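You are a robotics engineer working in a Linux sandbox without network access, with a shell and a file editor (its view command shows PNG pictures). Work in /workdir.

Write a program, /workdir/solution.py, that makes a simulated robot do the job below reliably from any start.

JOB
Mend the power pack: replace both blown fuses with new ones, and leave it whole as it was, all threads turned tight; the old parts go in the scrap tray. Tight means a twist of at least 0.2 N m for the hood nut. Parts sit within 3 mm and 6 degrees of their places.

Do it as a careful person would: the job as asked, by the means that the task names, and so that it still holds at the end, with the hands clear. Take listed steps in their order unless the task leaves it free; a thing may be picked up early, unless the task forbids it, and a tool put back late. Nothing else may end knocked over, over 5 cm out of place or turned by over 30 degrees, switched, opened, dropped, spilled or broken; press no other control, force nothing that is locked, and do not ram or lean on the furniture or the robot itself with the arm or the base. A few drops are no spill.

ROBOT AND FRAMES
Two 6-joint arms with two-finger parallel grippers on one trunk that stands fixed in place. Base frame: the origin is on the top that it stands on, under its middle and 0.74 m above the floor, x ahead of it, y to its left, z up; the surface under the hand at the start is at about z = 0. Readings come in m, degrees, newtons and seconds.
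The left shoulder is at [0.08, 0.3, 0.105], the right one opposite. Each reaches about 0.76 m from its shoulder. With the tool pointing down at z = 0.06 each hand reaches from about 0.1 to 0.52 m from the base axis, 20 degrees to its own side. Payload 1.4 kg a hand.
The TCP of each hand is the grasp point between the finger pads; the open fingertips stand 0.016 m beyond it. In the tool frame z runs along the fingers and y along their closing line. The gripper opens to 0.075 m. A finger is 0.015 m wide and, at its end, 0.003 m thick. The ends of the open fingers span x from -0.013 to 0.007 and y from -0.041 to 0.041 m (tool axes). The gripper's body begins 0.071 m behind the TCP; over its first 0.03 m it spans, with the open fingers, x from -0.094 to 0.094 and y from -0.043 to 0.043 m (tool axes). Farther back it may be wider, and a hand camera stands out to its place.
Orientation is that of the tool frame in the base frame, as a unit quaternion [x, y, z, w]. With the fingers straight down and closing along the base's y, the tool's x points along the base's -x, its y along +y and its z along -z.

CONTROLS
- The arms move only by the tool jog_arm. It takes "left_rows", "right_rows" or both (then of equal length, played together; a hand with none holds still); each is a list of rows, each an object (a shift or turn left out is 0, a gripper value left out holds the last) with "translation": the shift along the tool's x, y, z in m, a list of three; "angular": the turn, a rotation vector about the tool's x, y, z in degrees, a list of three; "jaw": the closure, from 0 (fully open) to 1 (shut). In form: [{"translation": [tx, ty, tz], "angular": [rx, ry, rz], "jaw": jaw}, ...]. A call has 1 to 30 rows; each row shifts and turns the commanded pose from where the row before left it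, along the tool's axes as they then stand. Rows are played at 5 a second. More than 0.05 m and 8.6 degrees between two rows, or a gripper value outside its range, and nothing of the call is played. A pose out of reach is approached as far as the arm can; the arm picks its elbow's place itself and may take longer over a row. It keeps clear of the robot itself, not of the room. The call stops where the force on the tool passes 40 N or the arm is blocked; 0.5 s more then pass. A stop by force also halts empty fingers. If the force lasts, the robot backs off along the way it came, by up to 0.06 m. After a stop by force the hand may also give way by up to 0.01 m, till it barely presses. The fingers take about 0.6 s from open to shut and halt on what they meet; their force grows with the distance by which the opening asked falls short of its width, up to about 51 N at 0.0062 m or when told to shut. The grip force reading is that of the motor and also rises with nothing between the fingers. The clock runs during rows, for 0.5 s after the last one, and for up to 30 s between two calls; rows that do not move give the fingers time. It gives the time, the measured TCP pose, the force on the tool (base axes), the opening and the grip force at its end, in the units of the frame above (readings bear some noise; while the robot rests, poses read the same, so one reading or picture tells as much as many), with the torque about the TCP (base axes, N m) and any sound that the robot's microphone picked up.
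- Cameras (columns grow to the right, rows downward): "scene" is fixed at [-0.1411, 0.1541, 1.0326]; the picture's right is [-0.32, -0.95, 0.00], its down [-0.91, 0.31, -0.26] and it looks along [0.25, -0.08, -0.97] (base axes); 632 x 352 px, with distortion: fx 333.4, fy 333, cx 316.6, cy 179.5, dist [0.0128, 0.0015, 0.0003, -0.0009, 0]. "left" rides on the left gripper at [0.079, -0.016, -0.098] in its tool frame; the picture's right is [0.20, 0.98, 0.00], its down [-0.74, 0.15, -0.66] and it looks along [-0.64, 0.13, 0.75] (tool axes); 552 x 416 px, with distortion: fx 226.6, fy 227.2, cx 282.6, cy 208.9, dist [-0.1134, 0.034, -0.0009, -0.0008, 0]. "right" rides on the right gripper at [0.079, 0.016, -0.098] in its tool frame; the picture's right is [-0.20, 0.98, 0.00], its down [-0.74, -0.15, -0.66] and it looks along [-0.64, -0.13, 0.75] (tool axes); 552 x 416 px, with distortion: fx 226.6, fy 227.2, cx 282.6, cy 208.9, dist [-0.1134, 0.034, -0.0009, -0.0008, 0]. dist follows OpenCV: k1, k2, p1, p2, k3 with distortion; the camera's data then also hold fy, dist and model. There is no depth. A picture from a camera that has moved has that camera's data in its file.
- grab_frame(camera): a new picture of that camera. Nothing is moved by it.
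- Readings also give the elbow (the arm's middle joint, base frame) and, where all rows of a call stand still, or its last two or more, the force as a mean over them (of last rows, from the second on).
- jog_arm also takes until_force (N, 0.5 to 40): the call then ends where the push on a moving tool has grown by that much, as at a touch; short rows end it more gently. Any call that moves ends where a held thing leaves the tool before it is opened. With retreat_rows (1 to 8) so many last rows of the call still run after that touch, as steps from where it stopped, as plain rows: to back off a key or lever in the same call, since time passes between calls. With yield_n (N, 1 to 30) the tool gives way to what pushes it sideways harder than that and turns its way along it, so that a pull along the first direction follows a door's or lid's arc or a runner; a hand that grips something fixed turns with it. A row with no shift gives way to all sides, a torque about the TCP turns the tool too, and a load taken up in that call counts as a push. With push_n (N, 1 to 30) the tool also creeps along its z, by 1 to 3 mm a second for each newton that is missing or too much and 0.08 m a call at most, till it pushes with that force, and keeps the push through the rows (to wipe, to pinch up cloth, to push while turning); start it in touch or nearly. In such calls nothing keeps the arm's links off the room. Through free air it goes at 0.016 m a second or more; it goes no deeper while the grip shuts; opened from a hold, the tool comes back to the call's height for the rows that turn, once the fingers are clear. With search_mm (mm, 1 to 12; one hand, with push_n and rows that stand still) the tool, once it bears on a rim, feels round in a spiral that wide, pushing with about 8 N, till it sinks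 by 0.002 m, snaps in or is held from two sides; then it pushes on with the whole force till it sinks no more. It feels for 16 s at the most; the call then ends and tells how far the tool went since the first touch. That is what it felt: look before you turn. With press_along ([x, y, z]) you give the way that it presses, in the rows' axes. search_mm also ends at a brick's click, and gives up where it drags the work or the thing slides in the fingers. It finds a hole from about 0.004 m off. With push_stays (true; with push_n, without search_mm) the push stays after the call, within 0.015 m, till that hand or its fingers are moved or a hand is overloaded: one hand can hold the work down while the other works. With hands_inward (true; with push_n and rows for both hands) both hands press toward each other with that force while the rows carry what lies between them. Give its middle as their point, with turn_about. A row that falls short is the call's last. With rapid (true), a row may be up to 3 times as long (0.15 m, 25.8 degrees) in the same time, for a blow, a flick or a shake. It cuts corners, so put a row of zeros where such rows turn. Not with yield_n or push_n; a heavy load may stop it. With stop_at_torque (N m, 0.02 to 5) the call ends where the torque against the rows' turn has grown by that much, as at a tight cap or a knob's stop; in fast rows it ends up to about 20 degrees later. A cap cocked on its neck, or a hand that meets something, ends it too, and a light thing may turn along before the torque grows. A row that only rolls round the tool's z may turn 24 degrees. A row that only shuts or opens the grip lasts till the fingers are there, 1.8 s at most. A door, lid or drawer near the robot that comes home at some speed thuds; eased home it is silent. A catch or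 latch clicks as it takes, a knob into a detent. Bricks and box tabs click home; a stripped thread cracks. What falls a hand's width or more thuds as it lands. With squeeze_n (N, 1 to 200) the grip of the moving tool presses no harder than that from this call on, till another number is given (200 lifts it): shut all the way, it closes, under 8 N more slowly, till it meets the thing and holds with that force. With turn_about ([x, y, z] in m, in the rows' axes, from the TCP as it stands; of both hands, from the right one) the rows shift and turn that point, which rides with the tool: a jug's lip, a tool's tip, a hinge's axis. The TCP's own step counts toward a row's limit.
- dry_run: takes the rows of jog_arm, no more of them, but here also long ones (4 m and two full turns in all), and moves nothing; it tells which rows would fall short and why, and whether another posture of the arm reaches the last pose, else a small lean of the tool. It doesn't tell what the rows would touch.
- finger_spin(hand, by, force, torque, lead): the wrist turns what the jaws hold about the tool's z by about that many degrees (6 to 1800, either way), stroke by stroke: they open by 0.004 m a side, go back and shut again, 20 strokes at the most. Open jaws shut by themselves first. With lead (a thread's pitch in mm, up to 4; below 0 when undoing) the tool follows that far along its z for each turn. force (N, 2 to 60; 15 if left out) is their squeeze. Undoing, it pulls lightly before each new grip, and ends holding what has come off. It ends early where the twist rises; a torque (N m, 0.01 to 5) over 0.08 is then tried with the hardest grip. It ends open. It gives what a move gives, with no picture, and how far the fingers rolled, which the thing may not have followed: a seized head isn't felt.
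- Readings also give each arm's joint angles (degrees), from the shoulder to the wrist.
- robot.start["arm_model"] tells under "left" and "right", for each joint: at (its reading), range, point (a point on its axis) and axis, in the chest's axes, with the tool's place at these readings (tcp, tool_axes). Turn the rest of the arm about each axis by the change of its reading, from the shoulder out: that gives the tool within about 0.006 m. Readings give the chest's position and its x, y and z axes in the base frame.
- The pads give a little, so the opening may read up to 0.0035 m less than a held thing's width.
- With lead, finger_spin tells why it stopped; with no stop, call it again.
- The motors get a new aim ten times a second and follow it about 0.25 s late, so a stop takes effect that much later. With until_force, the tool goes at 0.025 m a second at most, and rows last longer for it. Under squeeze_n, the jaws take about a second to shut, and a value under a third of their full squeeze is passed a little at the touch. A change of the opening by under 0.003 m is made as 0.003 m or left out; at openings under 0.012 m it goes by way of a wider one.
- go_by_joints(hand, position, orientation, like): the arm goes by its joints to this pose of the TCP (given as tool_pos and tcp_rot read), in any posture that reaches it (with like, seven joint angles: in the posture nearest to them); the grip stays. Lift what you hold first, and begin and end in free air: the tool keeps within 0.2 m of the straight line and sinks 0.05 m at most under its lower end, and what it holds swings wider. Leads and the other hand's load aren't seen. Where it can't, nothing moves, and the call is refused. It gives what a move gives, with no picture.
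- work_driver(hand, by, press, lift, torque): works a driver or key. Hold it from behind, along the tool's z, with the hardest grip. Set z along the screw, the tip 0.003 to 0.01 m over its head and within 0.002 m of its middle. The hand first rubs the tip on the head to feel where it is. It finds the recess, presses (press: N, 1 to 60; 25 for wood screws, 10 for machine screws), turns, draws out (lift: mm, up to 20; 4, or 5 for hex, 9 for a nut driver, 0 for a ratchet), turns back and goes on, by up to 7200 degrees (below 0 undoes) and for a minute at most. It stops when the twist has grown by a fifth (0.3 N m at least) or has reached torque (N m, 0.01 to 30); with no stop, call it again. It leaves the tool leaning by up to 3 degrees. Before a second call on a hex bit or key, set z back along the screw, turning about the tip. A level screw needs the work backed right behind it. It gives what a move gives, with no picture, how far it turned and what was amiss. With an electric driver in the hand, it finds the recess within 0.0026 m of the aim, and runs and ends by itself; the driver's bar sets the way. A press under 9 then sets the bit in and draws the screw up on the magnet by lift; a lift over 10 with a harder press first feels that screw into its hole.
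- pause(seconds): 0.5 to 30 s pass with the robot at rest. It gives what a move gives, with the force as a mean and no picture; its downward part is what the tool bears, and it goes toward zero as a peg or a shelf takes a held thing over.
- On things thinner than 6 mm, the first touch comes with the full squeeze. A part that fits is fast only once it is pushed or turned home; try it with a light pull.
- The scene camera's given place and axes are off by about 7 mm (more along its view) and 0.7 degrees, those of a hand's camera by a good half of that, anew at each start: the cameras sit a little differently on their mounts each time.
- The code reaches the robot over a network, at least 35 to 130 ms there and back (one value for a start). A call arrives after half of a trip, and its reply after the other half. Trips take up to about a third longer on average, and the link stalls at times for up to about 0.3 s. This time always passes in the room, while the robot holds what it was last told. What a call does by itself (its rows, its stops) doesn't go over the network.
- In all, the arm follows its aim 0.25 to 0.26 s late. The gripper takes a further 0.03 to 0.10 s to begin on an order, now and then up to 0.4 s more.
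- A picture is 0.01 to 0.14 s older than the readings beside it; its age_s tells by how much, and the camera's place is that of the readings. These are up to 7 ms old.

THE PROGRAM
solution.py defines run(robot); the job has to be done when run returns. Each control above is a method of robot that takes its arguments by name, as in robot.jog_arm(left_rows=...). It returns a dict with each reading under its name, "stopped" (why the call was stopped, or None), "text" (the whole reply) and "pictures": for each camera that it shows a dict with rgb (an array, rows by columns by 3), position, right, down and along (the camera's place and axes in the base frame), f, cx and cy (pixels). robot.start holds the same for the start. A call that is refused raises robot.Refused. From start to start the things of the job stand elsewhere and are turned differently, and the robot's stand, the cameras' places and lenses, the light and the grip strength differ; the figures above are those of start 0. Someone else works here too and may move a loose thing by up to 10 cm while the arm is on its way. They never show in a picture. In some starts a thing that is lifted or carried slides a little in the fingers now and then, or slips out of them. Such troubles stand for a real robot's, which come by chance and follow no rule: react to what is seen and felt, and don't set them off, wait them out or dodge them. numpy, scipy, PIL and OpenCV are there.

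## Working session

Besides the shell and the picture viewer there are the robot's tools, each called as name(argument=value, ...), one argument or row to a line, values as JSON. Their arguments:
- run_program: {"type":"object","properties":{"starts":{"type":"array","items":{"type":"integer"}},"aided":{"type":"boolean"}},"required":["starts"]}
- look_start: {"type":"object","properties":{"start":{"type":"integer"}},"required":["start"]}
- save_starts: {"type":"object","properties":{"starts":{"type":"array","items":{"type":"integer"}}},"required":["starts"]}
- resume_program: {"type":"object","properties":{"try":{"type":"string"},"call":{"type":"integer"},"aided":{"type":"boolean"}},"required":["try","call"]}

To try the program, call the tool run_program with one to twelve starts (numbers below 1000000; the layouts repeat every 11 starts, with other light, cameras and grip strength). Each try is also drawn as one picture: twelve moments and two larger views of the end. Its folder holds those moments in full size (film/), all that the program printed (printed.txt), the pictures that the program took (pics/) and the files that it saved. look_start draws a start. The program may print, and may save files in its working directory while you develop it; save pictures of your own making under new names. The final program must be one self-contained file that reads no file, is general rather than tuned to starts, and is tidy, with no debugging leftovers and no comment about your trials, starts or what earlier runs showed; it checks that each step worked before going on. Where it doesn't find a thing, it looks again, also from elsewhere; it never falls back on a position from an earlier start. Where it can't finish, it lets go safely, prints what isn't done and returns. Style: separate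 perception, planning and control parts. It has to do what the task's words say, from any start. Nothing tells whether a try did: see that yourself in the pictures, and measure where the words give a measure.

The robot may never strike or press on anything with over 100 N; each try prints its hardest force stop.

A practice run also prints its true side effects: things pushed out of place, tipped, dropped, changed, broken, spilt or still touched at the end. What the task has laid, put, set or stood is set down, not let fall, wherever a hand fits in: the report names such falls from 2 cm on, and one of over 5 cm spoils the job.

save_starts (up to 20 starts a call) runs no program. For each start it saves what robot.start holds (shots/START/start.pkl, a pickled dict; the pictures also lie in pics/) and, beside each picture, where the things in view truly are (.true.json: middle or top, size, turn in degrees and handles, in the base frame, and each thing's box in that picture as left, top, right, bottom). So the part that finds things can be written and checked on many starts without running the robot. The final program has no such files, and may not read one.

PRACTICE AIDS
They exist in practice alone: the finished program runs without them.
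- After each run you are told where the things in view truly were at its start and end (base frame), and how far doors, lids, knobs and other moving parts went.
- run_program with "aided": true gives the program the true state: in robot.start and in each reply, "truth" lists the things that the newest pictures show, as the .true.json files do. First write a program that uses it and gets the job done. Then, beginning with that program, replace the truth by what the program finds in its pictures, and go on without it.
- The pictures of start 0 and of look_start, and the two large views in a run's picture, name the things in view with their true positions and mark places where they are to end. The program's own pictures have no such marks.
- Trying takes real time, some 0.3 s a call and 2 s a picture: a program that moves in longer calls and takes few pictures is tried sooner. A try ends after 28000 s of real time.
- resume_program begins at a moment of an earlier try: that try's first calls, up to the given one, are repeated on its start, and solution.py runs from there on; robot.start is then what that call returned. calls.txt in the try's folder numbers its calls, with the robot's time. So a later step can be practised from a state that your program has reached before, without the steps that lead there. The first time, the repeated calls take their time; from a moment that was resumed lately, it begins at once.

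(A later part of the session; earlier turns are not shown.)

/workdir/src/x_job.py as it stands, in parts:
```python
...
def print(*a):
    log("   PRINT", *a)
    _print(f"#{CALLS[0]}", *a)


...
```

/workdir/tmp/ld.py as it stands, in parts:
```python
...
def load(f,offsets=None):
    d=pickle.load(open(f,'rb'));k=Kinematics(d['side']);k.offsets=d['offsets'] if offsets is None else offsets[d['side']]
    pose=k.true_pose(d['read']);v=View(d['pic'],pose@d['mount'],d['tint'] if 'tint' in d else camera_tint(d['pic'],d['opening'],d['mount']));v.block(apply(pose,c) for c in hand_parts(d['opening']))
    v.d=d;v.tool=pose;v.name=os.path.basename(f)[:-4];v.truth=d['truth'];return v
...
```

View /workdir/tmp/a.png

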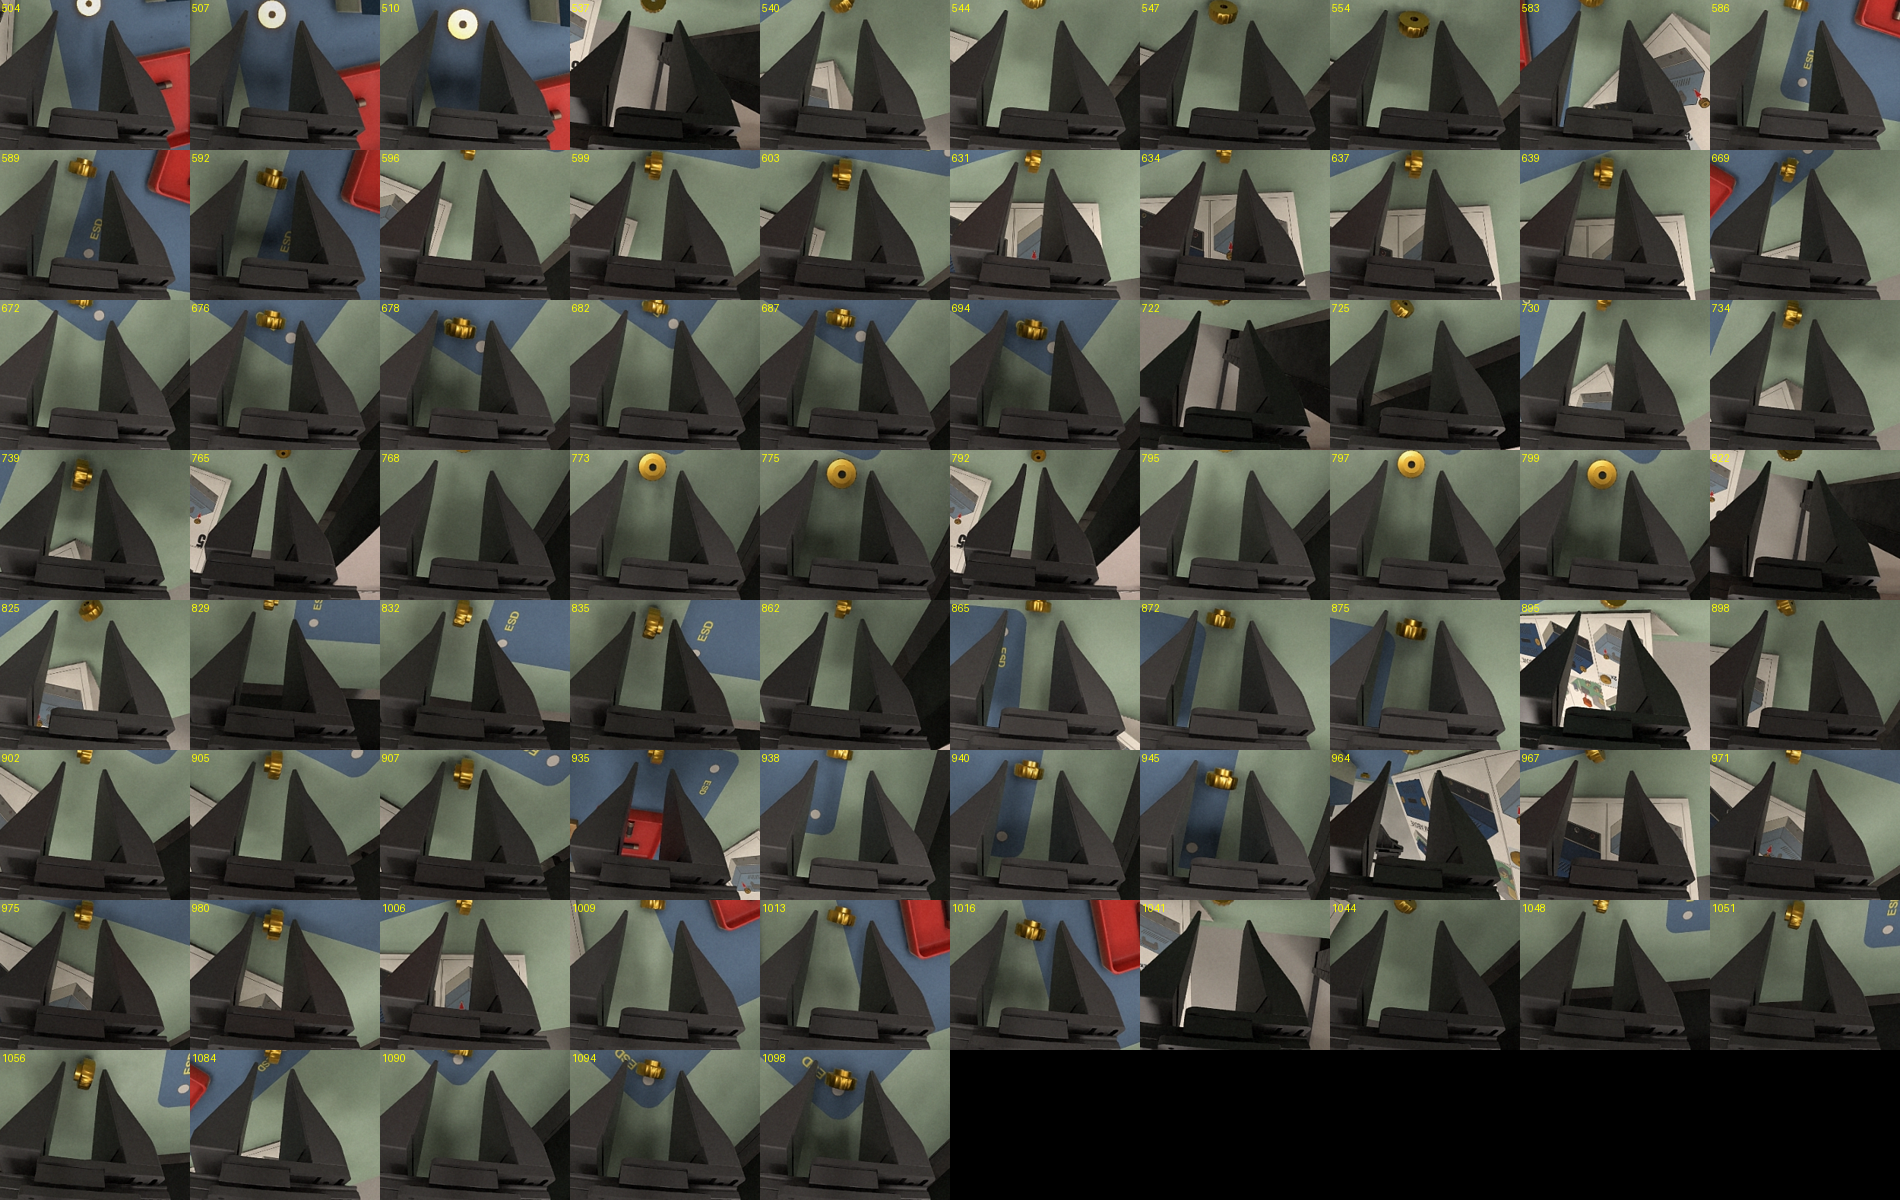

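```bash
cd /workdir/src; grep -n "NUTS\|NUT_" p1_geometry.py; grep -n "def \|^class " p2_perception.py; sed -n '/^def brassiness/,/^def /p' p2_perception.py; sed -n '/^def find_nuts/,/^def find_fuses/p' p2_perception.py
```

```text
178:NUT_RADIUS, NUT_HEIGHT, BORE, THREAD_PITCH = 0.013, 0.014, 0.003, 0.001
179:NUT_SEATED, NUT_FREE = HOOD_TOP + NUT_HEIGHT / 2, 0.103  # the heights of its middle at the two ends of the thread
188:NUTS = ("nut", "nut on edge", "overturned nut")
189:FLAT_NUTS, FUSES = ("nut", "overturned nut"), ("new fuse", "blown fuse")
190:HALF_SIZE = {"nut on edge": (NUT_HEIGHT / 2, NUT_RADIUS, NUT_RADIUS),
191:             **dict.fromkeys(FLAT_NUTS, (NUT_RADIUS, NUT_RADIUS, NUT_HEIGHT / 2)),
206:SHAPES = {"nut": [cylinder(0.0127, NUT_HEIGHT / 2), cylinder(BORE, NUT_HEIGHT / 2)],
208:NUT_BODY = [cylinder(0.0122, -0.0015, 0.0065), cylinder(0.0075, -0.0065, -0.0015)]  # disc and collar, less their blur
5:def stated_camera_pose(picture):
11:def pixel_rays(shape, lens, distortion):
18:class View:
21:    def __init__(self, picture, pose, tint=1.0):
29:    def eye(self):
32:    def block(self, parts):
40:    def behind(self, parts):
47:    def project(self, points):
57:    def at_height(self, pose, height):
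62:    def sees(self, pixels):
65:    def smooth(self, sigma=0.5):
69:def sample(image, pixels, outside=np.nan):
73:class Plan:
76:    def __init__(self, low, high, height, step):
82:    def around(cls, point, radius, step):
85:    def lay_out(self, view):
92:    def match(self, evidence, inside, arounds, radius, yaws=(0,), scales=(1.0,)):
119:def rectangle(half_x, half_y, at_x=0.0, at_y=0.0):
123:def ring(inner, outer):
127:def ramp(values, low, high):
133:def edge(start, end, count, darker):
139:def project_edges(view, edges, pose):
147:def trace(image, pixels, normals, reach):
163:def fit_edges(view, image, edges, guess, freedom, reaches, contrast, pivot=None, keep=None):
171:    def posed(change):
175:    def misses(change):
178:    def costs(change, scale):
194:def hues(rgb):
200:def edge_image(view, kind):
208:def outline(view, corners, pose):
216:def fit_shape(view, kind, guess, freedom, reaches=(4, 3, 2, 1.5)):
224:def best_fit(view, kind, guess, freedom, along=X, spread=(0, 0.003, -0.003, 0.006, -0.006)):
231:def finger_edges(opening, camera_y):
244:def calibrate_mount(picture, opening, stated):
258:def camera_tint(picture, opening, mount):
270:def slot_edges():
282:def on_slots(x, y):
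287:def find_hood(view, guess, radius=0.03, turns=8):
304:def greenness(rgb):
308:def boardness(rgb):
312:def rim_edges():
320:def clip_edges():
332:def find_board(view, guess):
339:    def has_its_colour(pixels, normals):
348:def calibrate_joints(sightings, pack):
355:    def misses(unknowns):
373:def brassiness(rgb):
378:def glare(rgb):
382:def redness(rgb):
387:def woodenness(rgb):
392:def blueness(rgb):
397:def tableness(rgb):
403:class TableMap:
406:    def __init__(self, views):
413:    def bare_around(self, points):
417:    def find_leaflet(self):
426:def find_slab(view, evidence, half, height, near, radius, blur=0.0):
431:    def border(x, y):
439:def find_tray(view):
454:def spot_nuts(view, centre, radius, least=0.4):
463:def spot_fuses(view, centre, radius):
476:def fuse_kind(view, pose):
485:def fit_rims(view, guess):
501:def find_fuses(view, kind, centre, radius):
511:class Silhouette:
516:    def __init__(self, view, spot):
524:    def cast(self, body):
533:    def bore_shows(self, body):
541:    def match(self, kind, guess):
553:def find_nuts(view, kind, centre, radius):
566:def find_pack(views):
581:def clips_seen(view, pack):
588:def shows_fuse(view, seat):
597:class Thing:
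608:class World:
617:    def all(self, *kinds):
621:    def hood(self):
624:    def obstacles(self, without=(), floor=0.0, tray_wall=(0.006, 0.0)):
646:    def around(self, thing):
651:    def screens(self, height=0.0):
659:    def surfaces(self, kind):
669:    def locate(self, view, kind, near, radius):
673:        def surface_under(pose):
687:    def sees(self, thing, views, radius=None):
710:    def follow_hints(self, thing):
712:        def backing(hint):
718:    def note(self, thing, pose, kind, surface):
729:    def hides(self, view, thing):
734:    def sees_loose_hood(self, view):
751:    def sees_tray(self, views):
762:    def sight_pack(self, view, far=False):
775:    def move_things(self, places, motion):
780:    def mount(self, thing, seat):
783:    def turn_pack_round(self):
789:    def free_seats(self, seats, but):
def brassiness(rgb):
    red, green, blue = np.moveaxis(rgb, -1, 0) + 10
    return ramp((green - blue) / green, 0.3, 0.45) * (red > 0.95 * green) * (red < 1.7 * green)


def glare(rgb):
def find_nuts(view, kind, centre, radius):
    """The nuts on the surface where one of this kind would be at the centre, as (certainty, pose, how it may lie)."""
    found, surface = [], centre[2] - HEIGHT_AT_REST[kind]
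    for _, spot in spot_nuts(view, centre, radius, least=0.3)[:6]:
        silhouette = Silhouette(view, spot)
        for lie in NUTS:
            guess = view.at_height(spot, surface + HEIGHT_AT_REST[lie])
            yaws = (0,) if lie in FLAT_NUTS else range(0, 360, 8)
            matches = (silhouette.match(lie, turned(guess, yaw * Z)) for yaw in yaws)
            found.append((*max(matches, key=itemgetter(0)), lie))
    return found


def find_pack(views):
    """The closed pack, by a pair of nuts with the hood's slots between them."""
    nuts = [(score, pose[:3, 3], view)
            for view in views for score, pose in spot_nuts(view, np.append(view.eye[:2], STUD_TOP), 0.3)]
    span = np.linalg.norm(STUDS[1] - STUDS[0])
    pairs = [(a, b) for a, b in itertools.permutations(nuts, 2) if abs(np.linalg.norm(b[1] - a[1]) - span) < 0.04]
    pairs.sort(key=lambda pair: -2 * pair[0][0] - pair[1][0] - (pair[0][2] is pair[1][2]))
    for (_, a, view), (_, b, _) in pairs[:24]:
        middle, yaw = a + span / 2 * unit(b - a), np.degrees(np.arctan2(b[1] - a[1], b[0] - a[0]))
        hood = find_hood(view, level((*middle[:2], 0), yaw))
        if hood is not None:
            return levelled(hood)
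    return None


def clips_seen(view, pack):
    """How much brass there is where the open pack has its fuse clips."""
    clip = lattice((-0.005, -0.008, 0), (0.005, 0.008, 0), 0.001)
    clips = [holder + side * 0.015 * X + clip for holder in HOLDERS for side in (1, -1)]
    return sample(brassiness(view.rgb), view.project(apply(pack, np.vstack(clips))), 0).mean()


def shows_fuse(view, seat):
    """Whether a fuse hides the green board between a holder's clips."""
    body = view.project(apply(seat, lattice((-0.009, -0.001, 0.002), (0.009, 0.001, 0.002), 0.001)))
    return sample(boardness(view.rgb), body, 1).mean() < 0.1


# ---- what is where -------------------------------------------------------------------

@dataclass(eq=False)
class Thing:
    kind: str  # "hood", or one of NUTS or FUSES
    pose: np.ndarray = field(default_factory=frame)
    place: str = None  # "pack" (mounted), "hand" or what it lies on; None while that isn't known
    seat: np.ndarray = field(default_factory=frame)  # where it is mounted, in the pack's frame
    tried: list = field(default_factory=list)  # the arms and yaws of the grasps that haven't got it
    spots: list = field(default_factory=list)  # where a hand has come down with it
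    hints: list = field(default_factory=list)  # the sightings of a search, however doubtful


@dataclass
class World:
    """What is known of the table. The fixtures are poses, or None while they haven't been seen."""
    pack: np.ndarray = None
    tray: np.ndarray = None
    rest: np.ndarray = None
    leaflet: np.ndarray = None  # at the middle of its front foot, with y toward its back
    table: TableMap = None
    things: list = field(default_factory=list)

    def all(self, *kinds):
        return [thing for thing in self.things if thing.kind in kinds]

    @property
    def hood(self):
        return self.all("hood")[0]

    def obstacles(self, without=(), floor=0.0, tray_wall=(0.006, 0.0)):
        """All that a hand working on a surface at this height has to keep off.
        The tray's wall is taken to reach so far inward and outward from its outer face."""
        found = FURNITURE + FOOT_PLATES
        if self.pack is not None:
            found += [block(self.pack, PACK_HALF, 0, DECK), box(self.pack, (-0.064, 0.018, 0), (0.08, 0.052, 0.084))]
            found += [block(self.pack @ frame(stud), (0.004, 0.004), -0.06, 0) for stud in STUDS]
            found += [block(self.pack @ frame(holder), (0.022, 0.008), -0.02, 0.002) for holder in HOLDERS]
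        if self.tray is not None:
            inner, outer = TRAY_HALF - tray_wall[0], TRAY_HALF + tray_wall[1]
            for tray, corner in itertools.product((self.tray, self.tray @ HALF_TURN), np.diag(inner + outer) - outer):
                found.append(box(tray, (*corner, -0.02), (*outer, TRAY_RIM)))
        if self.rest is not None:
            found += [block(self.rest @ frame(cradle), (0.003, 0.01), 0, REST_TOP) for cradle in CRADLES]
            found.append(block(self.rest, REST_HALF, 0, REST_BASE))
        if self.leaflet is not None:
            board, half = self.leaflet @ frame(rotation=turn(-LEAFLET_LEAN * X)), LEAFLET_WIDTH / 2 + 0.012
            found.append(box(board, (-half, -0.008, 0), (half, 0.2, LEAFLET_LENGTH)))
        things = [thing for thing in self.things if thing.place and thing not in without]
        found += [part for thing in things for part in boxes_of(thing)]
        return [obstacle for obstacle in found if corners_of(obstacle)[:, 2].max() > floor + 0.005]

    def around(self, thing):
        """The obstacles to grasping a loose thing. Neither finger may be on the other side of the tray's wall."""
        tray_wall = (TRAY_WALL, 0.015) if thing.place == "tray" else (0.02, 0.0)
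        return self.obstacles([thing], thing.pose[2, 3] - HEIGHT_AT_REST[thing.kind], tray_wall)

    def screens(self, height=0.0):
        """The corners of all that is tall enough to hide things lying at this height."""
        ball = unit(lattice((-1, -1, -1), (1, 1, 1), 1))
        rods = [np.vstack([start + radius * ball, end + radius * ball]) for start, end, radius in TRUNK]
        parts = rods + [corners_of(obstacle) for obstacle in self.obstacles(without=self.all(*NUTS, *FUSES))]
        tall = [corners for corners in parts if corners[:, 2].max() > height + 0.03]
        return [np.maximum(corners, (-np.inf, -np.inf, height)) for corners in tall]

    def surfaces(self, kind):
        """Where a loose thing can lie, the highest first, as {name: (pose at the height of its origin, half size)}."""
        hood = self.hood
        tops = {"hood": (hood.pose if hood.place in ("pack", "table") else None, HOOD_TOP, PACK_HALF),
                "board": (self.pack if hood.place != "pack" else None, DECK, BOARD_HALF - 0.003),
                "rest": (self.rest, REST_BASE, REST_HALF), "tray": (self.tray, TRAY_FLOOR, TRAY_HALF),
                "table": (TABLE_MIDDLE, 0.0, TABLE_HALF)}
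        return {name: (shifted(pose, (height + HEIGHT_AT_REST[kind]) * Z), half)
                for name, (pose, height, half) in tops.items() if pose is not None}

    def locate(self, view, kind, near, radius):
        """The nuts or fuses that a view shows within this radius of a pose, as (certainty, pose, kind, surface)."""
        surfaces, find = self.surfaces(kind), find_nuts if kind in NUTS else find_fuses

        def surface_under(pose):
            under = (name for name, (top, half) in surfaces.items() if all(np.abs(inverse(top) @ pose)[:2, 3] < half))
            return next(under, None)

        found = []
        for name, (top, half) in surfaces.items():
            size = np.linalg.norm(half)
            if apart(top, near) < radius + size:
                centre, reach = (top, size) if size < radius else (levelled(near, top[2, 3]), radius)
                unscreened = view.behind(self.screens(top[2, 3] - HEIGHT_AT_REST[kind]))
                found += [(*seen, name) for seen in find(unscreened, kind, centre[:3, 3], reach)
                          if surface_under(seen[1]) == name and apart(seen[1], near) < radius]
        return found

    def sees(self, thing, views, radius=None):
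        """Notes where these views show a loose thing, if they do: anywhere, or within a radius of where it was."""
        if thing.kind == "hood":
            return self.sees_loose_hood(views[0])
        alike = self.all(*NUTS) if thing.kind in NUTS else self.all(thing.kind)
        others = [other.pose for other in alike if other is not thing and other.place]
        found = []
        for view in views:
            region = (thing.pose, radius) if radius else (view.pose, 0.28)
            for certainty, pose, kind, surface in self.locate(view, thing.kind, *region):
                if all(apart(view.at_height(pose, other[2, 3]), other) > 0.014 for other in others):
                    thing.hints.append((certainty, pose, kind, surface))
                    expected = thing.place is not None and apart(pose, thing.pose) < 0.006
                    if certainty + 0.23 * (expected and kind == thing.kind) > SURE:
                        found.append((certainty + 0.3 * expected + 0.08 * (kind == thing.kind), pose, kind, surface))
        if not found:
            return False
        _, pose, kind, surface = max(found, key=itemgetter(0))
        if surface == "tray":  # it slides at the lightest touch
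            self.sees_tray(views)
        self.note(thing, pose, kind, surface)
        return True

    def follow_hints(self, thing):
        """Takes a thing that no view was sure of to be where the doubtful sightings agree most."""
        def backing(hint):
            return hint[0] + sum(other[0] ** 2 for other in thing.hints if apart(other[1], hint[1]) < 0.015)

        if thing.hints:
            self.note(thing, *max(thing.hints, key=backing)[1:])

    def note(self, thing, pose, kind, surface):
        """Takes a sighting of a nut or a fuse over. A nut may have fallen back onto a stud."""
        if kind in FUSES:
            pose = aligned(pose, thing.pose)
        elif kind in FLAT_NUTS:
            pose = level(pose[:3, 3], yaw_of(thing.pose))
        thing.pose, thing.kind, thing.place = pose, kind, surface
        for stud in STUDS if kind in NUTS and surface in ("hood", "board") else ():
            if apart(pose, self.pack @ frame(stud)) < 0.01:
                thing.pose, thing.kind, thing.place = levelled(self.pack @ frame(stud), NUT_FREE), "nut", "pack"

    def hides(self, view, thing):
        """Whether something tall stands between the camera and where a thing is thought to be."""
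        view = view.behind(self.screens(thing.pose[2, 3] - HEIGHT_AT_REST[thing.kind]))
        return thing.kind != "hood" and view.sees(view.project(corners_of(boxes_of(thing)[0]))).mean() < 0.7

    def sees_loose_hood(self, view):
        """Notes whether the hood lies on the table, has fallen back into its seat or is askew on top of something."""
        hood, on_table = self.hood, HEIGHT_AT_REST["hood"]
        heights = (hood.pose[2, 3],) if hood.place else (on_table, on_table / 2, 0.0)
        sought = (find_hood(view, levelled(hood.pose, height), *reach)
                  for reach in ((0.03, 8), (0.16, 46)) for height in heights)
        pose = next((pose for pose in sought if pose is not None), None)
        if pose is None:
            return False
        if tilt_of(pose) < 5 and pose[2, 3] < on_table + 0.01:
            hood.pose, hood.place = levelled(pose, on_table), "table"
        elif tilt_of(pose) < 3 and apart(pose, self.pack) < 0.012 and abs(pose[2, 3]) < 0.007:
            self.mount(hood, hood.seat)
        else:
            hood.pose, hood.place = pose, "askew"
        return True

    def sees_tray(self, views):
        """Notes where these views show the tray, if they do. What lies in it has moved with it."""
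        certainty, tray = max((find_tray(view.behind(self.screens())) for view in views), key=itemgetter(0))
        if certainty < 0.5:
            return False
        if self.tray is not None:
            tray = aligned(tray, self.tray)
            self.move_things(("tray",), tray @ inverse(self.tray))
        self.tray = tray
        return True

    def sight_pack(self, view, far=False):
        """The pack's pose by its hood or its board, or None. It is sought near where it was, or farther off."""
        view = view.behind([corners_of(boxes_of(thing)[0]) for thing in self.things if thing.place == "hand"])
        if self.hood.place == "pack":
            pose = find_hood(view, self.pack, *((0.14, 46) if far else (0.02, 4)))
        else:
            guess = find_slab(view, boardness, BOARD_HALF, DECK, self.pack[:3, 3], 0.12)[1] if far else self.pack
            pose = find_board(view, aligned(guess, self.pack))
        if pose is not None:
            self.move_things(("pack", "clips", "board"), levelled(pose) @ inverse(self.pack))
            self.pack = levelled(pose)
        return pose

    def move_things(self, places, motion):
        for thing in self.things:
            if thing.place in places:
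                thing.pose = motion @ thing.pose

    def mount(self, thing, seat):
        thing.seat, thing.pose, thing.place = seat, self.pack @ seat, "pack"

    def turn_pack_round(self):
        """The pack's front is where its back was taken to be."""
        self.pack = self.pack @ HALF_TURN
        for thing in self.things:
            thing.seat = HALF_TURN @ thing.seat

    def free_seats(self, seats, but):
        """Those of these places on the pack that no other thing is mounted in."""
        taken = [thing.pose for thing in self.things if thing.place == "pack" and thing not in (but, self.hood)]
        return [seat for seat in seats if all(apart(self.pack @ seat, pose) > 0.02 for pose in taken)]
```

```bash
cd /workdir/src; sed -n 1,330p p2_perception.py
```

```text
# ======================================================================================
# Perception: from pictures to poses
# ======================================================================================

def stated_camera_pose(picture):
    axes = np.stack([picture["right"], picture["down"], picture["along"]], 1)
    return frame(picture["position"], Rotation.from_matrix(axes).as_matrix())


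@functools.cache
def pixel_rays(shape, lens, distortion):
    """The line of sight of each pixel in the camera's frame, as three rows."""
    pixels = np.indices(shape, np.float32)[::-1].reshape(2, -1).T
    ideal = cv2.undistortPoints(pixels[:, None].copy(), np.reshape(lens, (3, 3)), np.array(distortion))[:, 0]
    return np.vstack([ideal.T, np.ones(len(ideal), np.float32)])


class View:
    """A picture and the pose of its camera. `blocked` marks where something known hides the view."""

    def __init__(self, picture, pose, tint=1.0):
        self.rgb = np.minimum(picture["rgb"] / tint, 255).astype(np.float32)
        self.pose = pose
        self.lens = np.array([[picture["f"], 0, picture["cx"]], [0, picture["fy"], picture["cy"]], [0, 0, 1]])
        self.distortion = np.asarray(picture["dist"], float)
        self.blocked = np.zeros(self.rgb.shape[:2], np.uint8)

    @property
    def eye(self):
        return self.pose[:3, 3]

    def block(self, parts):
        rays = pixel_rays(self.blocked.shape, tuple(self.lens.ravel()), tuple(self.distortion))
        for corners in parts:
            faces = ConvexHull(np.vstack([np.zeros(3), apply(inverse(self.pose), corners)])).equations
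            through_eye = faces[np.abs(faces[:, 3]) < 1e-9, :3].astype(np.float32)
            self.blocked |= (through_eye @ rays < 0).all(0).reshape(self.blocked.shape)
        self.blocked = cv2.dilate(self.blocked, np.ones((3, 3), np.uint8))

    def behind(self, parts):
        """A copy of the view that has these convex parts blocked as well."""
        view = copy.copy(self)
        view.blocked = self.blocked.copy()
        view.block(parts)
        return view

    def project(self, points):
        seen = (points - self.eye) @ self.pose[:3, :3]
        x, y = (np.clip(seen[..., i] / np.maximum(seen[..., 2], 1e-4), -4, 4) for i in (0, 1))
        k1, k2, p1, p2, k3 = self.distortion
        r2 = x * x + y * y
        gain = 1 + r2 * (k1 + r2 * (k2 + r2 * k3))
        bent = np.stack([x * gain + 2 * p1 * x * y + p2 * (r2 + 2 * x * x),
                         y * gain + p1 * (r2 + 2 * y * y) + 2 * p2 * x * y], -1)
        return bent * np.diag(self.lens)[:2] + self.lens[:2, 2]

    def at_height(self, pose, height):
        """The pose moved along its line of sight to this height."""
        sight = pose[:3, 3] - self.eye
        return shifted(pose, sight * (height - pose[2, 3]) / sight[2])

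    def sees(self, pixels):
        return sample(self.blocked, pixels, outside=1) == 0

    def smooth(self, sigma=0.5):
        return cv2.GaussianBlur(self.rgb, (0, 0), sigma)


def sample(image, pixels, outside=np.nan):
    return map_coordinates(image, [pixels[..., 1], pixels[..., 0]], order=1, cval=outside, output=float)


class Plan:
    """A level grid of cells over a rectangle, on which views are laid out as seen from above."""

    def __init__(self, low, high, height, step):
        self.step = step
        xs, ys = (np.arange(a, b + step / 2, step) for a, b in zip(low[:2], high[:2]))
        self.points = np.stack([*np.meshgrid(xs, ys), np.full((len(ys), len(xs)), height)], -1)

    @classmethod
    def around(cls, point, radius, step):
        return cls(point - radius, point + radius, point[2], step)

    def lay_out(self, view):
        """The view's colour at each cell, and whether the cell is seen at all."""
        pixels = view.project(self.points).astype(np.float32)
        rgb = cv2.remap(view.rgb, pixels, None, cv2.INTER_LINEAR, borderMode=cv2.BORDER_REPLICATE)
        hidden = cv2.remap(view.blocked, pixels, None, cv2.INTER_NEAREST, borderValue=1)
        return rgb, hidden == 0

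    def match(self, evidence, inside, arounds, radius, yaws=(0,), scales=(1.0,)):
        """Places for a shape, the best first: where the evidence inside it exceeds that in each area around it.

        `inside` and the `arounds` tell for points (x, y) of the shape's frame whether they count.
        Yields the score, the pose and the scale."""
        reach = int(radius / self.step)
        across, along = np.mgrid[-reach:reach + 1, -reach:reach + 1][::-1] * self.step
        evidence = evidence.astype(np.float32)
        variants = list(itertools.product(yaws, scales))
        best, chosen = np.full(evidence.shape, -np.inf, np.float32), np.zeros(evidence.shape, int)
        for index, (yaw, scale) in enumerate(variants):
            cos, sin, _ = heading(yaw) / scale
            x, y = across * cos + along * sin, along * cos - across * sin
            inner = inside(x, y)
            outers = (around(x, y) & ~inner for around in arounds)
            kernels = (inner / inner.sum() - outer / outer.sum() for outer in outers)
            scores = np.min([cv2.filter2D(evidence, -1, kernel.astype(np.float32), borderType=cv2.BORDER_CONSTANT)
                             for kernel in kernels], 0)
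            chosen[scores > best] = index
            best = np.maximum(best, scores)
        while True:
            cell = np.unravel_index(best.argmax(), best.shape)
            yaw, scale = variants[chosen[cell]]
            yield best[cell], level(self.points[cell], yaw), scale
            cv2.circle(best, (int(cell[1]), int(cell[0])), reach // 2, -1e9, -1)


def rectangle(half_x, half_y, at_x=0.0, at_y=0.0):
    return lambda x, y: (np.abs(x - at_x) < half_x) & (np.abs(y - at_y) < half_y)


def ring(inner, outer):
    return lambda x, y: (np.hypot(x, y) >= inner) & (np.hypot(x, y) < outer)


def ramp(values, low, high):
    return np.clip((values - low) / (high - low), 0, 1)


# ---- fitting a model's edges to a picture --------------------------------------------

def edge(start, end, count, darker):
    """Samples of a straight edge: each a point, the edge's direction and the way to its darker side."""
    start, end = np.asarray(start, float), np.asarray(end, float)
    return np.array([[start + (end - start) * (i + 0.5) / count, unit(end - start), darker] for i in range(count)])


def project_edges(view, edges, pose):
    """The edge samples in the picture, with normals that point to the darker side."""
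    pixels = view.project(apply(pose, edges[:, 0]))
    along, darker = (view.project(apply(pose, edges[:, 0] + 1e-4 * edges[:, i])) - pixels for i in (1, 2))
    normals = unit(along)[:, ::-1] * [-1, 1]
    return pixels, normals * np.sign((darker * normals).sum(1))[:, None]


def trace(image, pixels, normals, reach):
    """Where a grey image falls, or a colour image changes, most steeply along each normal, and by how much a pixel."""
    offsets = np.arange(-reach - 1, reach + 1.01, 0.25)
    lines = pixels[:, None] + offsets[None, :, None] * normals[:, None]
    values = np.array([sample(channel, lines) for channel in np.atleast_3d(image).transpose(2, 0, 1)])
    falls, offsets = np.nan_to_num(values[..., :-4] - values[..., 4:]), offsets[2:-2]
    falls = falls[0] if image.ndim == 2 else np.linalg.norm(falls, axis=0)
    rows, peak = np.arange(len(pixels)), falls[:, 1:-1].argmax(1) + 1
    height = falls[rows, peak]
    near = np.clip(peak[:, None] + np.arange(-4, 5), 0, len(offsets) - 1)
    weights = np.maximum(falls[rows[:, None], near] - 0.4 * height[:, None], 0)
    shift = (weights * offsets[near]).sum(1) / np.maximum(weights.sum(1), 1e-9)
    is_peak = (height >= falls[rows, peak - 1]) & (height >= falls[rows, peak + 1])
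    return pixels + normals * shift[:, None], height * is_peak


def fit_edges(view, image, edges, guess, freedom, reaches, contrast, pivot=None, keep=None):
    """The pose near the guess at which the model's edges lie on the image's.

    `freedom` is how far the guess may be off along and about its own axes, turning about the pivot.
    Returns the pose and, for each edge sample, how many pixels from its place it was found."""
    centre = guess if pivot is None else frame(pivot, guess[:3, :3])
    freedom = np.asarray(freedom, float)

    def posed(change):
        shift, rotation = np.split(change * freedom, 2)
        return centre @ frame(shift, turn(rotation)) @ inverse(centre) @ guess

    def misses(change):
        return ((view.project(apply(posed(change), edges[:, 0])) - found) * normals).sum(1)

    def costs(change, scale):
        """Edges that are far off count for little; the guess always counts."""
        miss = misses(change)[used] / scale
        return np.append(scale * np.sign(miss) * np.sqrt(np.log1p(miss ** 2)), 0.3 * change)

    change = np.zeros(6)
    for reach in reaches:
        pixels, normals = project_edges(view, edges, posed(change))
        found, strength = trace(image, pixels, normals, reach)
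        used = (strength > contrast) & view.sees(found)
        if keep is not None:
            used &= keep(found, normals)
        change = least_squares(costs, change, args=(0.15 * reach + 0.1,), max_nfev=20).x
    return posed(change), np.where(used, np.abs(misses(change)), np.inf)


def hues(rgb):
    """Two channels that shade doesn't change, and the brightness."""
    red, green, blue = np.log(np.moveaxis(rgb, -1, 0) + 10)
    return np.stack([(red - blue) / 2, green - (red + blue) / 2, 0.3 * green], -1)


def edge_image(view, kind):
    """The channels in which a thing's outline shows best."""
    rgb = view.smooth()
    if kind == "nut":
        return (rgb[..., :1] - rgb[..., 2:]) / 200
    return rgb / 200 if kind == "blown fuse" else hues(rgb)  # a blown fuse's dark sides mirror the ground's hue


def outline(view, corners, pose):
    """Edge samples around a convex shape, as the view sees it at this pose."""
    pixels = view.project(apply(pose, corners))
    hull = cv2.convexHull(pixels.astype(np.float32), returnPoints=False).ravel()
    sides = [(a, b, 1 + int(np.linalg.norm(pixels[a] - pixels[b]) / 2)) for a, b in zip(hull, np.roll(hull, 1))]
    return np.concatenate([edge(corners[a], corners[b], count, corners.mean(0) - corners[a]) for a, b, count in sides])


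def fit_shape(view, kind, guess, freedom, reaches=(4, 3, 2, 1.5)):
    """The pose at which a thing fills its outline, and the share of the visible outline that bears it out."""
    edges = np.concatenate([outline(view, corners, guess) for corners in SHAPES[kind]])
    pose, misses = fit_edges(view, edge_image(view, kind), edges, guess, freedom, reaches, 0.025)
    visible = view.sees(view.project(apply(pose, edges[:, 0])))
    return pose, (misses < 0.8).sum() / max(visible.sum(), 0.5 * len(edges))


def best_fit(view, kind, guess, freedom, along=X, spread=(0, 0.003, -0.003, 0.006, -0.006)):
    """The best of the fits that begin at several points along one of the thing's axes."""
    return max((fit_shape(view, kind, guess @ frame(by * along), freedom) for by in spread), key=itemgetter(1))


# ---- the hand's own camera -----------------------------------------------------------

def finger_edges(opening, camera_y):
    """The fingers' outline as the hand's camera sees it."""
    lines = [((5.8, 0.5, 15.6), (6.4, 1.8, 15.6), 2, -Z), ((6.5, 3.3, 12.7), (6.4, 6.8, -6.8), 8, -Y),
             ((6.6, 10.8, -19.4), (6.4, 22.5, -47.1), 14, -Y), ((-9.6, -0.2, 10), (-48.7, 2.3, -32.5), 14, Y)]
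    edges = []
    for side in (1, -1):
        mirror, jaw = np.array([1, side, 1]), side * (opening / 2 + 0.0004) * Y
        inner_face_shows = side * camera_y - opening / 2 < -0.012
        edges += [edge(mirror * start / 1e3 + jaw, mirror * end / 1e3 + jaw, count, mirror * darker)
                  for start, end, count, darker in lines[:4 if inner_face_shows else 3]]
    return np.concatenate(edges)


def calibrate_mount(picture, opening, stated):
    """The camera's pose in the tool frame, from where the fingers are in its picture."""
    view = View(picture, stated)
    image = view.smooth(0.6).max(2)
    edges = finger_edges(opening, stated[1, 3])
    _, normals = project_edges(view, edges, np.eye(4))
    shifts = lattice((-0.009, -0.009, -0.018), (0.009, 0.009, 0.018), (0.001, 0.001, 0.002)) @ stated[:3, :3].T
    pixels = view.project(edges[None, :, 0] + shifts[:, None])
    outside, inside = (np.log(sample(image, pixels + side * 2.5 * normals, 0) + 40) for side in (-1, 1))
    guess = frame(shifts[np.clip(outside - inside, -0.3, 0.3).mean(1).argmax()])
    fingers, _ = fit_edges(view, image, edges, guess, [0.003] * 3 + [0.15] * 3, (4, 2, 2), 4, pivot=view.eye)
    return inverse(fingers) @ stated


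def camera_tint(picture, opening, mount):
    """The camera's colour cast, from how the grey hand looks in its picture."""
    view = View(picture, mount)
    view.block(hand_parts(opening))
    hand = view.rgb[cv2.erode(view.blocked, np.ones((15, 15), np.uint8)) > 0]
    low, high = np.percentile(hand.sum(1), (20, 85))
    grey = hand[(hand.sum(1) > low) & (hand.sum(1) < high)].mean(0)
    return grey / grey.max()


# ---- the pack ------------------------------------------------------------------------

def slot_edges():
    near, far = SLOT_SPAN
    edges = []
    for x, side in itertools.product((np.arange(SLOTS) - SLOTS // 2) * SLOT_PITCH, (1, -1)):
        for flank in (1, -1):
            start, end = ((x + flank * SLOT_WIDTH / 2, side * y, HOOD_TOP) for y in (near + 0.002, far - 0.002))
            edges.append(edge(start, end, 5, -flank * X))
        for y, inward in ((side * near, side * Y), (side * far, -side * Y)):
            edges.append(edge((x - 0.001, y, HOOD_TOP), (x + 0.001, y, HOOD_TOP), 1, inward))
    return np.concatenate(edges)


def on_slots(x, y):
    in_row = (np.abs(x) < SLOTS * SLOT_PITCH / 2) & (np.abs(np.abs(y) - np.mean(SLOT_SPAN)) < np.ptp(SLOT_SPAN) / 2)
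    return in_row & (np.abs((x + SLOT_PITCH / 2) % SLOT_PITCH - SLOT_PITCH / 2) < 0.0015)


def find_hood(view, guess, radius=0.03, turns=8):
    """The hood's pose by its two rows of slots, within this far and this many degrees of the guess."""
    plan = Plan.around(apply(guess, HOOD_TOP * Z), radius + 0.075, 0.0007)
    rgb, seen = plan.lay_out(view)
    blue = rgb[..., 2]
    filled = cv2.morphologyEx(blue, cv2.MORPH_CLOSE, cv2.getStructuringElement(cv2.MORPH_ELLIPSE, (9, 9)))
    grooves = np.clip((filled - blue) / (filled + 10), 0, 0.3) * seen
    yaws, scales = yaw_of(guess) + np.arange(-turns, turns + 0.1, 2), np.arange(0.88, 1.13, 0.02)
    _, top, scale = next(plan.match(grooves, on_slots, [rectangle(0.06, 0.056)], 0.09, yaws, scales))
    top[:3, 3] = view.eye + (top[:3, 3] - view.eye) / scale
    image, edges = np.log(view.smooth()[..., 2] + 10), slot_edges()
    pose, misses = fit_edges(view, image, edges, top @ frame(-HOOD_TOP * Z), [0.02] * 3 + [5] * 3,
                             (3, 3, 3, 2, 2, 1.5, 1.5), 0.08, pivot=top[:3, 3])
    visible = view.sees(view.project(apply(pose, edges[:, 0])))
    return pose if (misses < 0.5).sum() > max(70, 0.55 * visible.sum()) else None


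def greenness(rgb):
    return (rgb[..., 1] - np.maximum(rgb[..., 0], rgb[..., 2])) / (rgb[..., 1] + 10)


def boardness(rgb):
    return ramp(greenness(rgb), 0.1, 0.25)


def rim_edges():
    """Where the open pack's green board meets its pale rim."""
    a, b = BOARD_HALF
    flanks = [edge((0.003 - a, side * b, DECK), (a - 0.003, side * b, DECK), 50, -side * Y) for side in (1, -1)]
    ends = [edge((side * a, 0.003 - b, DECK), (side * a, b - 0.003, DECK), 34, -side * X) for side in (1, -1)]
    return np.concatenate(flanks + ends)


def clip_edges():
    """The tops of the four brass clips, each a U that opens toward the middle of its holder."""
    lines = [((22.7, 0.8), (22.7, 7.5), 4, X), ((19.5, 0), (19.5, 4.5), 3, -X), ((12, 8.3), (21.7, 8.3), 5, Y),
             ((12, 5.5), (18.5, 5.5), 4, -Y), ((11, 6.2), (11, 7.6), 1, -X)]
    mirrors = [np.array([x, y, 1]) for x in (1, -1) for y in (1, -1)]
    edges = []
    for holder, mirror, (*ends, count, darker) in itertools.product(HOLDERS, mirrors, lines):
        start, end = (holder + mirror * (*point, 1.5) / 1e3 for point in ends)
        edges.append(edge(start, end, count, mirror * darker))
    return np.concatenate(edges)
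```

```bash
cd /workdir/src; sed -n 372,402p p2_perception.py; sed -n 448,563p p2_perception.py; sed -n 186,210p p1_geometry.py; cat ../tmp/ld.py; cd ../runs/061_start143; ls pics | grep left.png | sort -n | head -40 | tr '\n' ' '; for n in 504 507 510 537 540 544; do python3 -c "
import json;d=json.load(open('pics/${n}_left.json'));print($n,d['position'],d['along'])"; done
```

```text
def brassiness(rgb):
    red, green, blue = np.moveaxis(rgb, -1, 0) + 10
    return ramp((green - blue) / green, 0.3, 0.45) * (red > 0.95 * green) * (red < 1.7 * green)


def glare(rgb):
    return ramp(rgb[..., :2].min(-1), 215, 240)


def redness(rgb):
    red, green, blue = np.moveaxis(rgb, -1, 0) + 10
    return ramp((red - green) / red, 0.1, 0.3) * ramp(blue / green, 0.72, 0.82)


def woodenness(rgb):
    red, green, blue = np.moveaxis(rgb, -1, 0) + 10
    return ramp((red - green) / red, 0.05, 0.12) * ramp((green - blue) / green, 0.12, 0.2)


def blueness(rgb):
    red, _, blue = np.moveaxis(rgb, -1, 0) + 10
    return ramp((blue - red) / blue, 0.1, 0.25)


def tableness(rgb):
    """How much a colour is that of the blue mat or of the green table top."""
    red, green, blue = np.moveaxis(rgb, -1, 0) + 10
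    return np.maximum(blueness(rgb), ramp(1 - (red + blue) / (2 * green), 0.04, 0.1))


# ---- small things --------------------------------------------------------------------

ON_THE_LEVEL = (0.004, 0.004, 0, 0, 0, 10)  # how a thing is free to move in a fit
SURE = 0.5  # the certainty from which a sighting of a nut or a fuse counts


def spot_nuts(view, centre, radius, least=0.4):
    """Likely nuts at the centre's height, as (score, pose)."""
    plan = Plan.around(centre, radius + NUT_RADIUS, 0.0015)
    rgb, seen = plan.lay_out(view)
    brass = np.maximum(brassiness(rgb), glare(rgb)) * seen
    places = plan.match(brass, ring(0.005, NUT_RADIUS), [ring(0.018, 0.026)], 0.04)
    return [place[:2] for place in itertools.takewhile(lambda place: place[0] > least, places)]


def spot_fuses(view, centre, radius):
    """Likely fuses at the centre's height, as (score, pose). They are greyer than their ground."""
    plan = Plan.around(centre, radius + FUSE_LENGTH / 2, 0.0015)
    rgb, seen = plan.lay_out(view)
    ground = cv2.medianBlur(rgb.astype(np.uint8), 31).astype(np.float32)
    colour, ground_colour = (np.linalg.norm(hues(image)[..., :2] - (0.025, 0), axis=-1) for image in (rgb, ground))
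    evidence = np.where(seen, ramp(1 - colour / np.maximum(ground_colour, 0.08), 0.25, 0.6), 0.2)
    flanks = [rectangle(0.016, 0.002, 0, side * 0.0095) for side in (1, -1)]
    ends = [rectangle(0.003, 0.005, side * 0.027) for side in (1, -1)]
    places = plan.match(evidence, rectangle(0.019, 0.004), flanks + ends, 0.036, range(0, 180, 10))
    return [place[:2] for place in itertools.takewhile(lambda place: place[0] > 0.3, places)]


def fuse_kind(view, pose):
    """A new fuse has a body that is brighter than its ground, a blown one a much darker one."""
    body = lattice((-0.006, -0.002, 0), (0.006, 0.002, 0), 0.001)
    ground = lattice((-0.02, -0.015, 0), (0.02, 0.015, 0), (0.002, 1, 1))
    brightness = view.rgb.max(2)
    body, ground = (np.median(sample(brightness, view.project(apply(pose, points)), 0)) for points in (body, ground))
    return "new fuse" if body > 1.05 * ground else "blown fuse" if body < 0.7 * ground else None


def fit_rims(view, guess):
    """A new fuse's pose, corrected along its length by the rims of its caps, and whether those show."""
    eye = apply(inverse(guess), view.eye)
    near = np.sign(eye[0]) * X
    arc = np.array([turn(angle * X) @ unit(eye * [0, 1, 1]) * FUSE_RADIUS for angle in range(-45, 46, 10)])
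    rims = np.array([arc - 0.0104 * near, arc + 0.0104 * near, arc + 0.0197 * near, 0.019 * near - arc])
    slides = np.arange(-0.008, 0.0081, 0.0001)
    slid = rims + slides[:, None, None, None] * X
    before, after = (view.project(apply(guess, slid + by * X)) for by in (-0.0004, 0.0004))
    channels = np.log(view.smooth() + 10).transpose(2, 0, 1)
    steps = np.linalg.norm([sample(channel, before, 0) - sample(channel, after, 0) for channel in channels], axis=0)
    scores = np.sqrt(np.minimum(steps, 0.35).mean(2)).mean(1) ** 2
    best = (scores - 4 * np.abs(slides)).argmax()
    return (guess @ frame(slides[best] * X), True) if scores[best] > 0.14 else (guess, False)


def find_fuses(view, kind, centre, radius):
    """The fuses of this kind that lie at the centre's height, as (certainty, pose, kind)."""
    spotted = [(score, pose) for score, pose in spot_fuses(view, centre, radius) if fuse_kind(view, pose) == kind]
    found = []
    for score, spot in spotted[:6]:
        pose, share = best_fit(view, kind, spot, ON_THE_LEVEL, spread=(0, 0.003, -0.003))
        found.append((score * share, fit_rims(view, pose)[0] if kind == "new fuse" else pose, kind))
    return found


class Silhouette:
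    """The brass around a spot, to be compared with the ways in which a nut can lie there."""

    PLAY = 14  # by how many cells the spot may be off

    def __init__(self, view, spot):
        self.view, self.plan = view, Plan.around(spot[:3, 3], 0.032, 0.0005)
        rgb, seen = self.plan.lay_out(view)
        yellow = ramp(np.log((rgb[..., :2].min(-1) + 10) / (rgb[..., 2] + 10)), 0.15, 0.45)  # also where it mirrors
        shine = glare(rgb) * (cv2.dilate(cv2.blur(yellow, (3, 3)), np.ones((55, 55))) > 0.25)
        self.seen = seen.astype(np.float32)
        self.brass = cv2.morphologyEx(np.maximum(yellow, shine), cv2.MORPH_CLOSE, np.ones((5, 5))) * self.seen

    def cast(self, body):
        """The cells that a nut hides."""
        origin, eye, hidden = self.plan.points[0, 0], self.view.eye, np.zeros_like(self.seen)
        for corners in NUT_BODY:
            sight = apply(body, corners) - eye
            cells = (eye + sight * (origin - eye)[2] / sight[:, 2:] - origin)[:, :2] / self.plan.step
            cv2.fillConvexPoly(hidden, cv2.convexHull(np.int32(16 * cells)), 1, shift=4)
        return hidden[self.PLAY:-self.PLAY, self.PLAY:-self.PLAY]

    def bore_shows(self, body):
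        """How much darker a nut's bore is than the face around it, if that is turned to the camera."""
        facing = unit(apply(inverse(body), self.view.eye))[2]
        end = np.sign(facing) * NUT_HEIGHT / 2
        rings = np.array([cylinder(radius, end) for radius in (0.001, 0.0022, 0.0042, 0.006)])
        bore, face = np.split(np.log(sample(self.view.rgb[..., 0], self.view.project(apply(body, rings)), 0) + 10), 2)
        return np.clip(np.median(face) - bore.mean(), 0, 1) * min(1.0, abs(facing) / 0.4)

    def match(self, kind, guess):
        """The certainty and the pose of a nut that lies like this near the guess."""
        lie = frame(rotation=turn(90 * NUTS.index(kind) * Y))
        shape = self.cast(guess @ lie)
        pairs = (self.brass, shape), (self.seen, shape), (self.brass, cv2.dilate(shape, np.ones((15, 15))))
        shared, seen, near = (cv2.matchTemplate(*pair, cv2.TM_CCORR) for pair in pairs)
        overlaps = shared / np.maximum(seen + near - shared, 0.6 * shape.sum())
        y, x = np.argwhere(overlaps > overlaps.max() - 0.01).mean(0) - self.PLAY
        pose = shifted(guess, (x * X + y * Y) * self.plan.step)
        return overlaps.max() + 0.3 * self.bore_shows(pose @ lie) - 0.27, pose


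def find_nuts(view, kind, centre, radius):
    """The nuts on the surface where one of this kind would be at the centre, as (certainty, pose, how it may lie)."""
    found, surface = [], centre[2] - HEIGHT_AT_REST[kind]
    for _, spot in spot_nuts(view, centre, radius, least=0.3)[:6]:
        silhouette = Silhouette(view, spot)
        for lie in NUTS:
            guess = view.at_height(spot, surface + HEIGHT_AT_REST[lie])
            yaws = (0,) if lie in FLAT_NUTS else range(0, 360, 8)
            matches = (silhouette.match(lie, turned(guess, yaw * Z)) for yaw in yaws)
            found.append((*max(matches, key=itemgetter(0)), lie))
    return found
# A nut is a disc on a collar. Dropped, it may lie with the collar up, or stand on its edge with that toward its -x.
# Each quarter turn brings it one place nearer to the head of this list.
NUTS = ("nut", "nut on edge", "overturned nut")
FLAT_NUTS, FUSES = ("nut", "overturned nut"), ("new fuse", "blown fuse")
HALF_SIZE = {"nut on edge": (NUT_HEIGHT / 2, NUT_RADIUS, NUT_RADIUS),
             **dict.fromkeys(FLAT_NUTS, (NUT_RADIUS, NUT_RADIUS, NUT_HEIGHT / 2)),
             **dict.fromkeys(FUSES, (FUSE_LENGTH / 2, FUSE_RADIUS, FUSE_RADIUS))}
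HEIGHT_AT_REST = {"hood": -DECK, **{kind: half[2] for kind, half in HALF_SIZE.items()}}  # of a thing's origin
FINGERTIP = 0.0156  # beyond the TCP
CAMERA = np.array([0.079, 0, -0.098])  # about where it is in the tool frame


def cylinder(radius, *heights):
    """Points on level circles about the z axis."""
    return np.array([radius * heading(angle) + height * Z for height in heights for angle in range(0, 360, 12)])


FUSE_SHAPE = [cylinder(FUSE_RADIUS, -FUSE_LENGTH / 2, FUSE_LENGTH / 2)[:, ::-1]]
TRAY_SHAPE = [np.vstack([corner + cylinder(0.008, 0, TRAY_RIM)
                         for corner in lattice((*0.008 - TRAY_HALF, 0), (*TRAY_HALF - 0.008, 0), 1)])]
SHAPES = {"nut": [cylinder(0.0127, NUT_HEIGHT / 2), cylinder(BORE, NUT_HEIGHT / 2)],
          "stud": [cylinder(BORE, HOOD_TOP - STUD_TOP, 0)], "tray": TRAY_SHAPE, **dict.fromkeys(FUSES, FUSE_SHAPE)}
NUT_BODY = [cylinder(0.0122, -0.0015, 0.0065), cylinder(0.0075, -0.0065, -0.0015)]  # disc and collar, less their blur


import sys,time,json,glob,pickle,os; sys.path.insert(0,'/workdir/src'); sys.path.insert(0,'/workdir')
from main import *
from tile import tile
np.set_printoptions(precision=4,suppress=True,linewidth=170)
def P(pose):
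    if pose is None: return "None"
    return "(%.1f %.1f %.1f | yaw %.1f tilt %.1f)" % (*(pose[:3, 3] * 1e3), yaw_of(pose), min(tilt_of(pose), 180 - tilt_of(pose)))
def load(f,offsets=None):
    d=pickle.load(open(f,'rb'));k=Kinematics(d['side']);k.offsets=d['offsets'] if offsets is None else offsets[d['side']]
    pose=k.true_pose(d['read']);v=View(d['pic'],pose@d['mount'],d['tint'] if 'tint' in d else camera_tint(d['pic'],d['opening'],d['mount']));v.block(apply(pose,c) for c in hand_parts(d['opening']))
    v.d=d;v.tool=pose;v.name=os.path.basename(f)[:-4];v.truth=d['truth'];return v
def survey_views(run,cal=True):
    pack,off=pickle.load(open(run+'/calib.p','rb'))
    return pack,[load(f,off if cal else {'left':np.zeros(6),'right':np.zeros(6)}) for f in sorted(glob.glob(run+'/*_run.pkl'))]
def bgr(rgb): return np.clip(rgb,0,255).astype(np.uint8)[:,:,::-1].copy()
def truth(v,name):
    return [level(t['centre'],t['yaw']) for t in v.truth if t['name']==name and 'centre' in t]
TP=level((0.135,-0.06,0),-90)
def truth_in(v,name,pack): return [pack@inverse(TP)@t for t in truth(v,name)]
def crop(v,point,half=45,sc=4):
    u=v.project(np.asarray(point));M=np.array([[sc,0,-(u[0]-half)*sc],[0,sc,-(u[1]-half)*sc]])
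    return cv2.warpAffine(bgr(v.rgb),M,(2*half*sc,2*half*sc),flags=cv2.INTER_CUBIC),M
def dots(im,M,px,col=(0,0,255)):
    for p in np.reshape(px,(-1,2)):
        q=M[:,:2]@p+M[:,2];cv2.circle(im,(int(round(q[0])),int(round(q[1]))),1,col,-1)
def true_world(vs,pack):
    w=World(pack=pack);w.things.append(Thing('hood',pack));fs={}
    for v in vs:
        for t in truth_in(v,'scrap tray',pack): w.tray=shifted(t,-t[2,3]*Z)
        for t in truth_in(v,'fuse rest',pack): w.rest=shifted(t,-t[2,3]*Z)
        for t in truth_in(v,'power pack leaflet',pack): w.leaflet=shifted(t,-t[2,3]*Z)@frame((0,-0.096,0))
        for t in truth_in(v,'new fuse',pack): fs[tuple(t[:3,3].round(3))]=t
    w.fuses=list(fs.values());return w
def rel(a,b):
    if a is None: return 'None'
    d=inverse(b)@a;return '(%5.1f %5.1f %5.1f %5.1f)'%(*(d[:3,3]*1e3),(yaw_of(d)+90)%180-90)
000_left.png 010_left.png 014_left.png 017_left.png 020_left.png 024_left.png 060_left.png 064_left.png 068_left.png 072_left.png 148_left.png 260_left.png 264_left.png 271_left.png 281_left.png 284_left.png 287_left.png 294_left.png 304_left.png 372_left.png 379_left.png 383_left.png 402_left.png 416_left.png 420_left.png 423_left.png 426_left.png 441_left.png 445_left.png 449_left.png 461_left.png 504_left.png 507_left.png 510_left.png 537_left.png 540_left.png 544_left.png 547_left.png 554_left.png 583_left.png 504 [0.2801, 0.0203, 0.1971] [-0.0526, 0.1836, -0.9816]
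507 [0.2709, 0.0114, 0.1726] [-0.0588, 0.1812, -0.9816]
510 [0.2694, 0.0037, 0.16] [-0.0633, 0.1802, -0.9816]
537 [0.1576, 0.2653, 0.0617] [0.992, 0.1217, -0.0356]
540 [0.2526, 0.3288, 0.1664] [0.5663, -0.3826, -0.73]
544 [0.2421, 0.2728, 0.1709] [0.6679, 0.0634, -0.7416]
```

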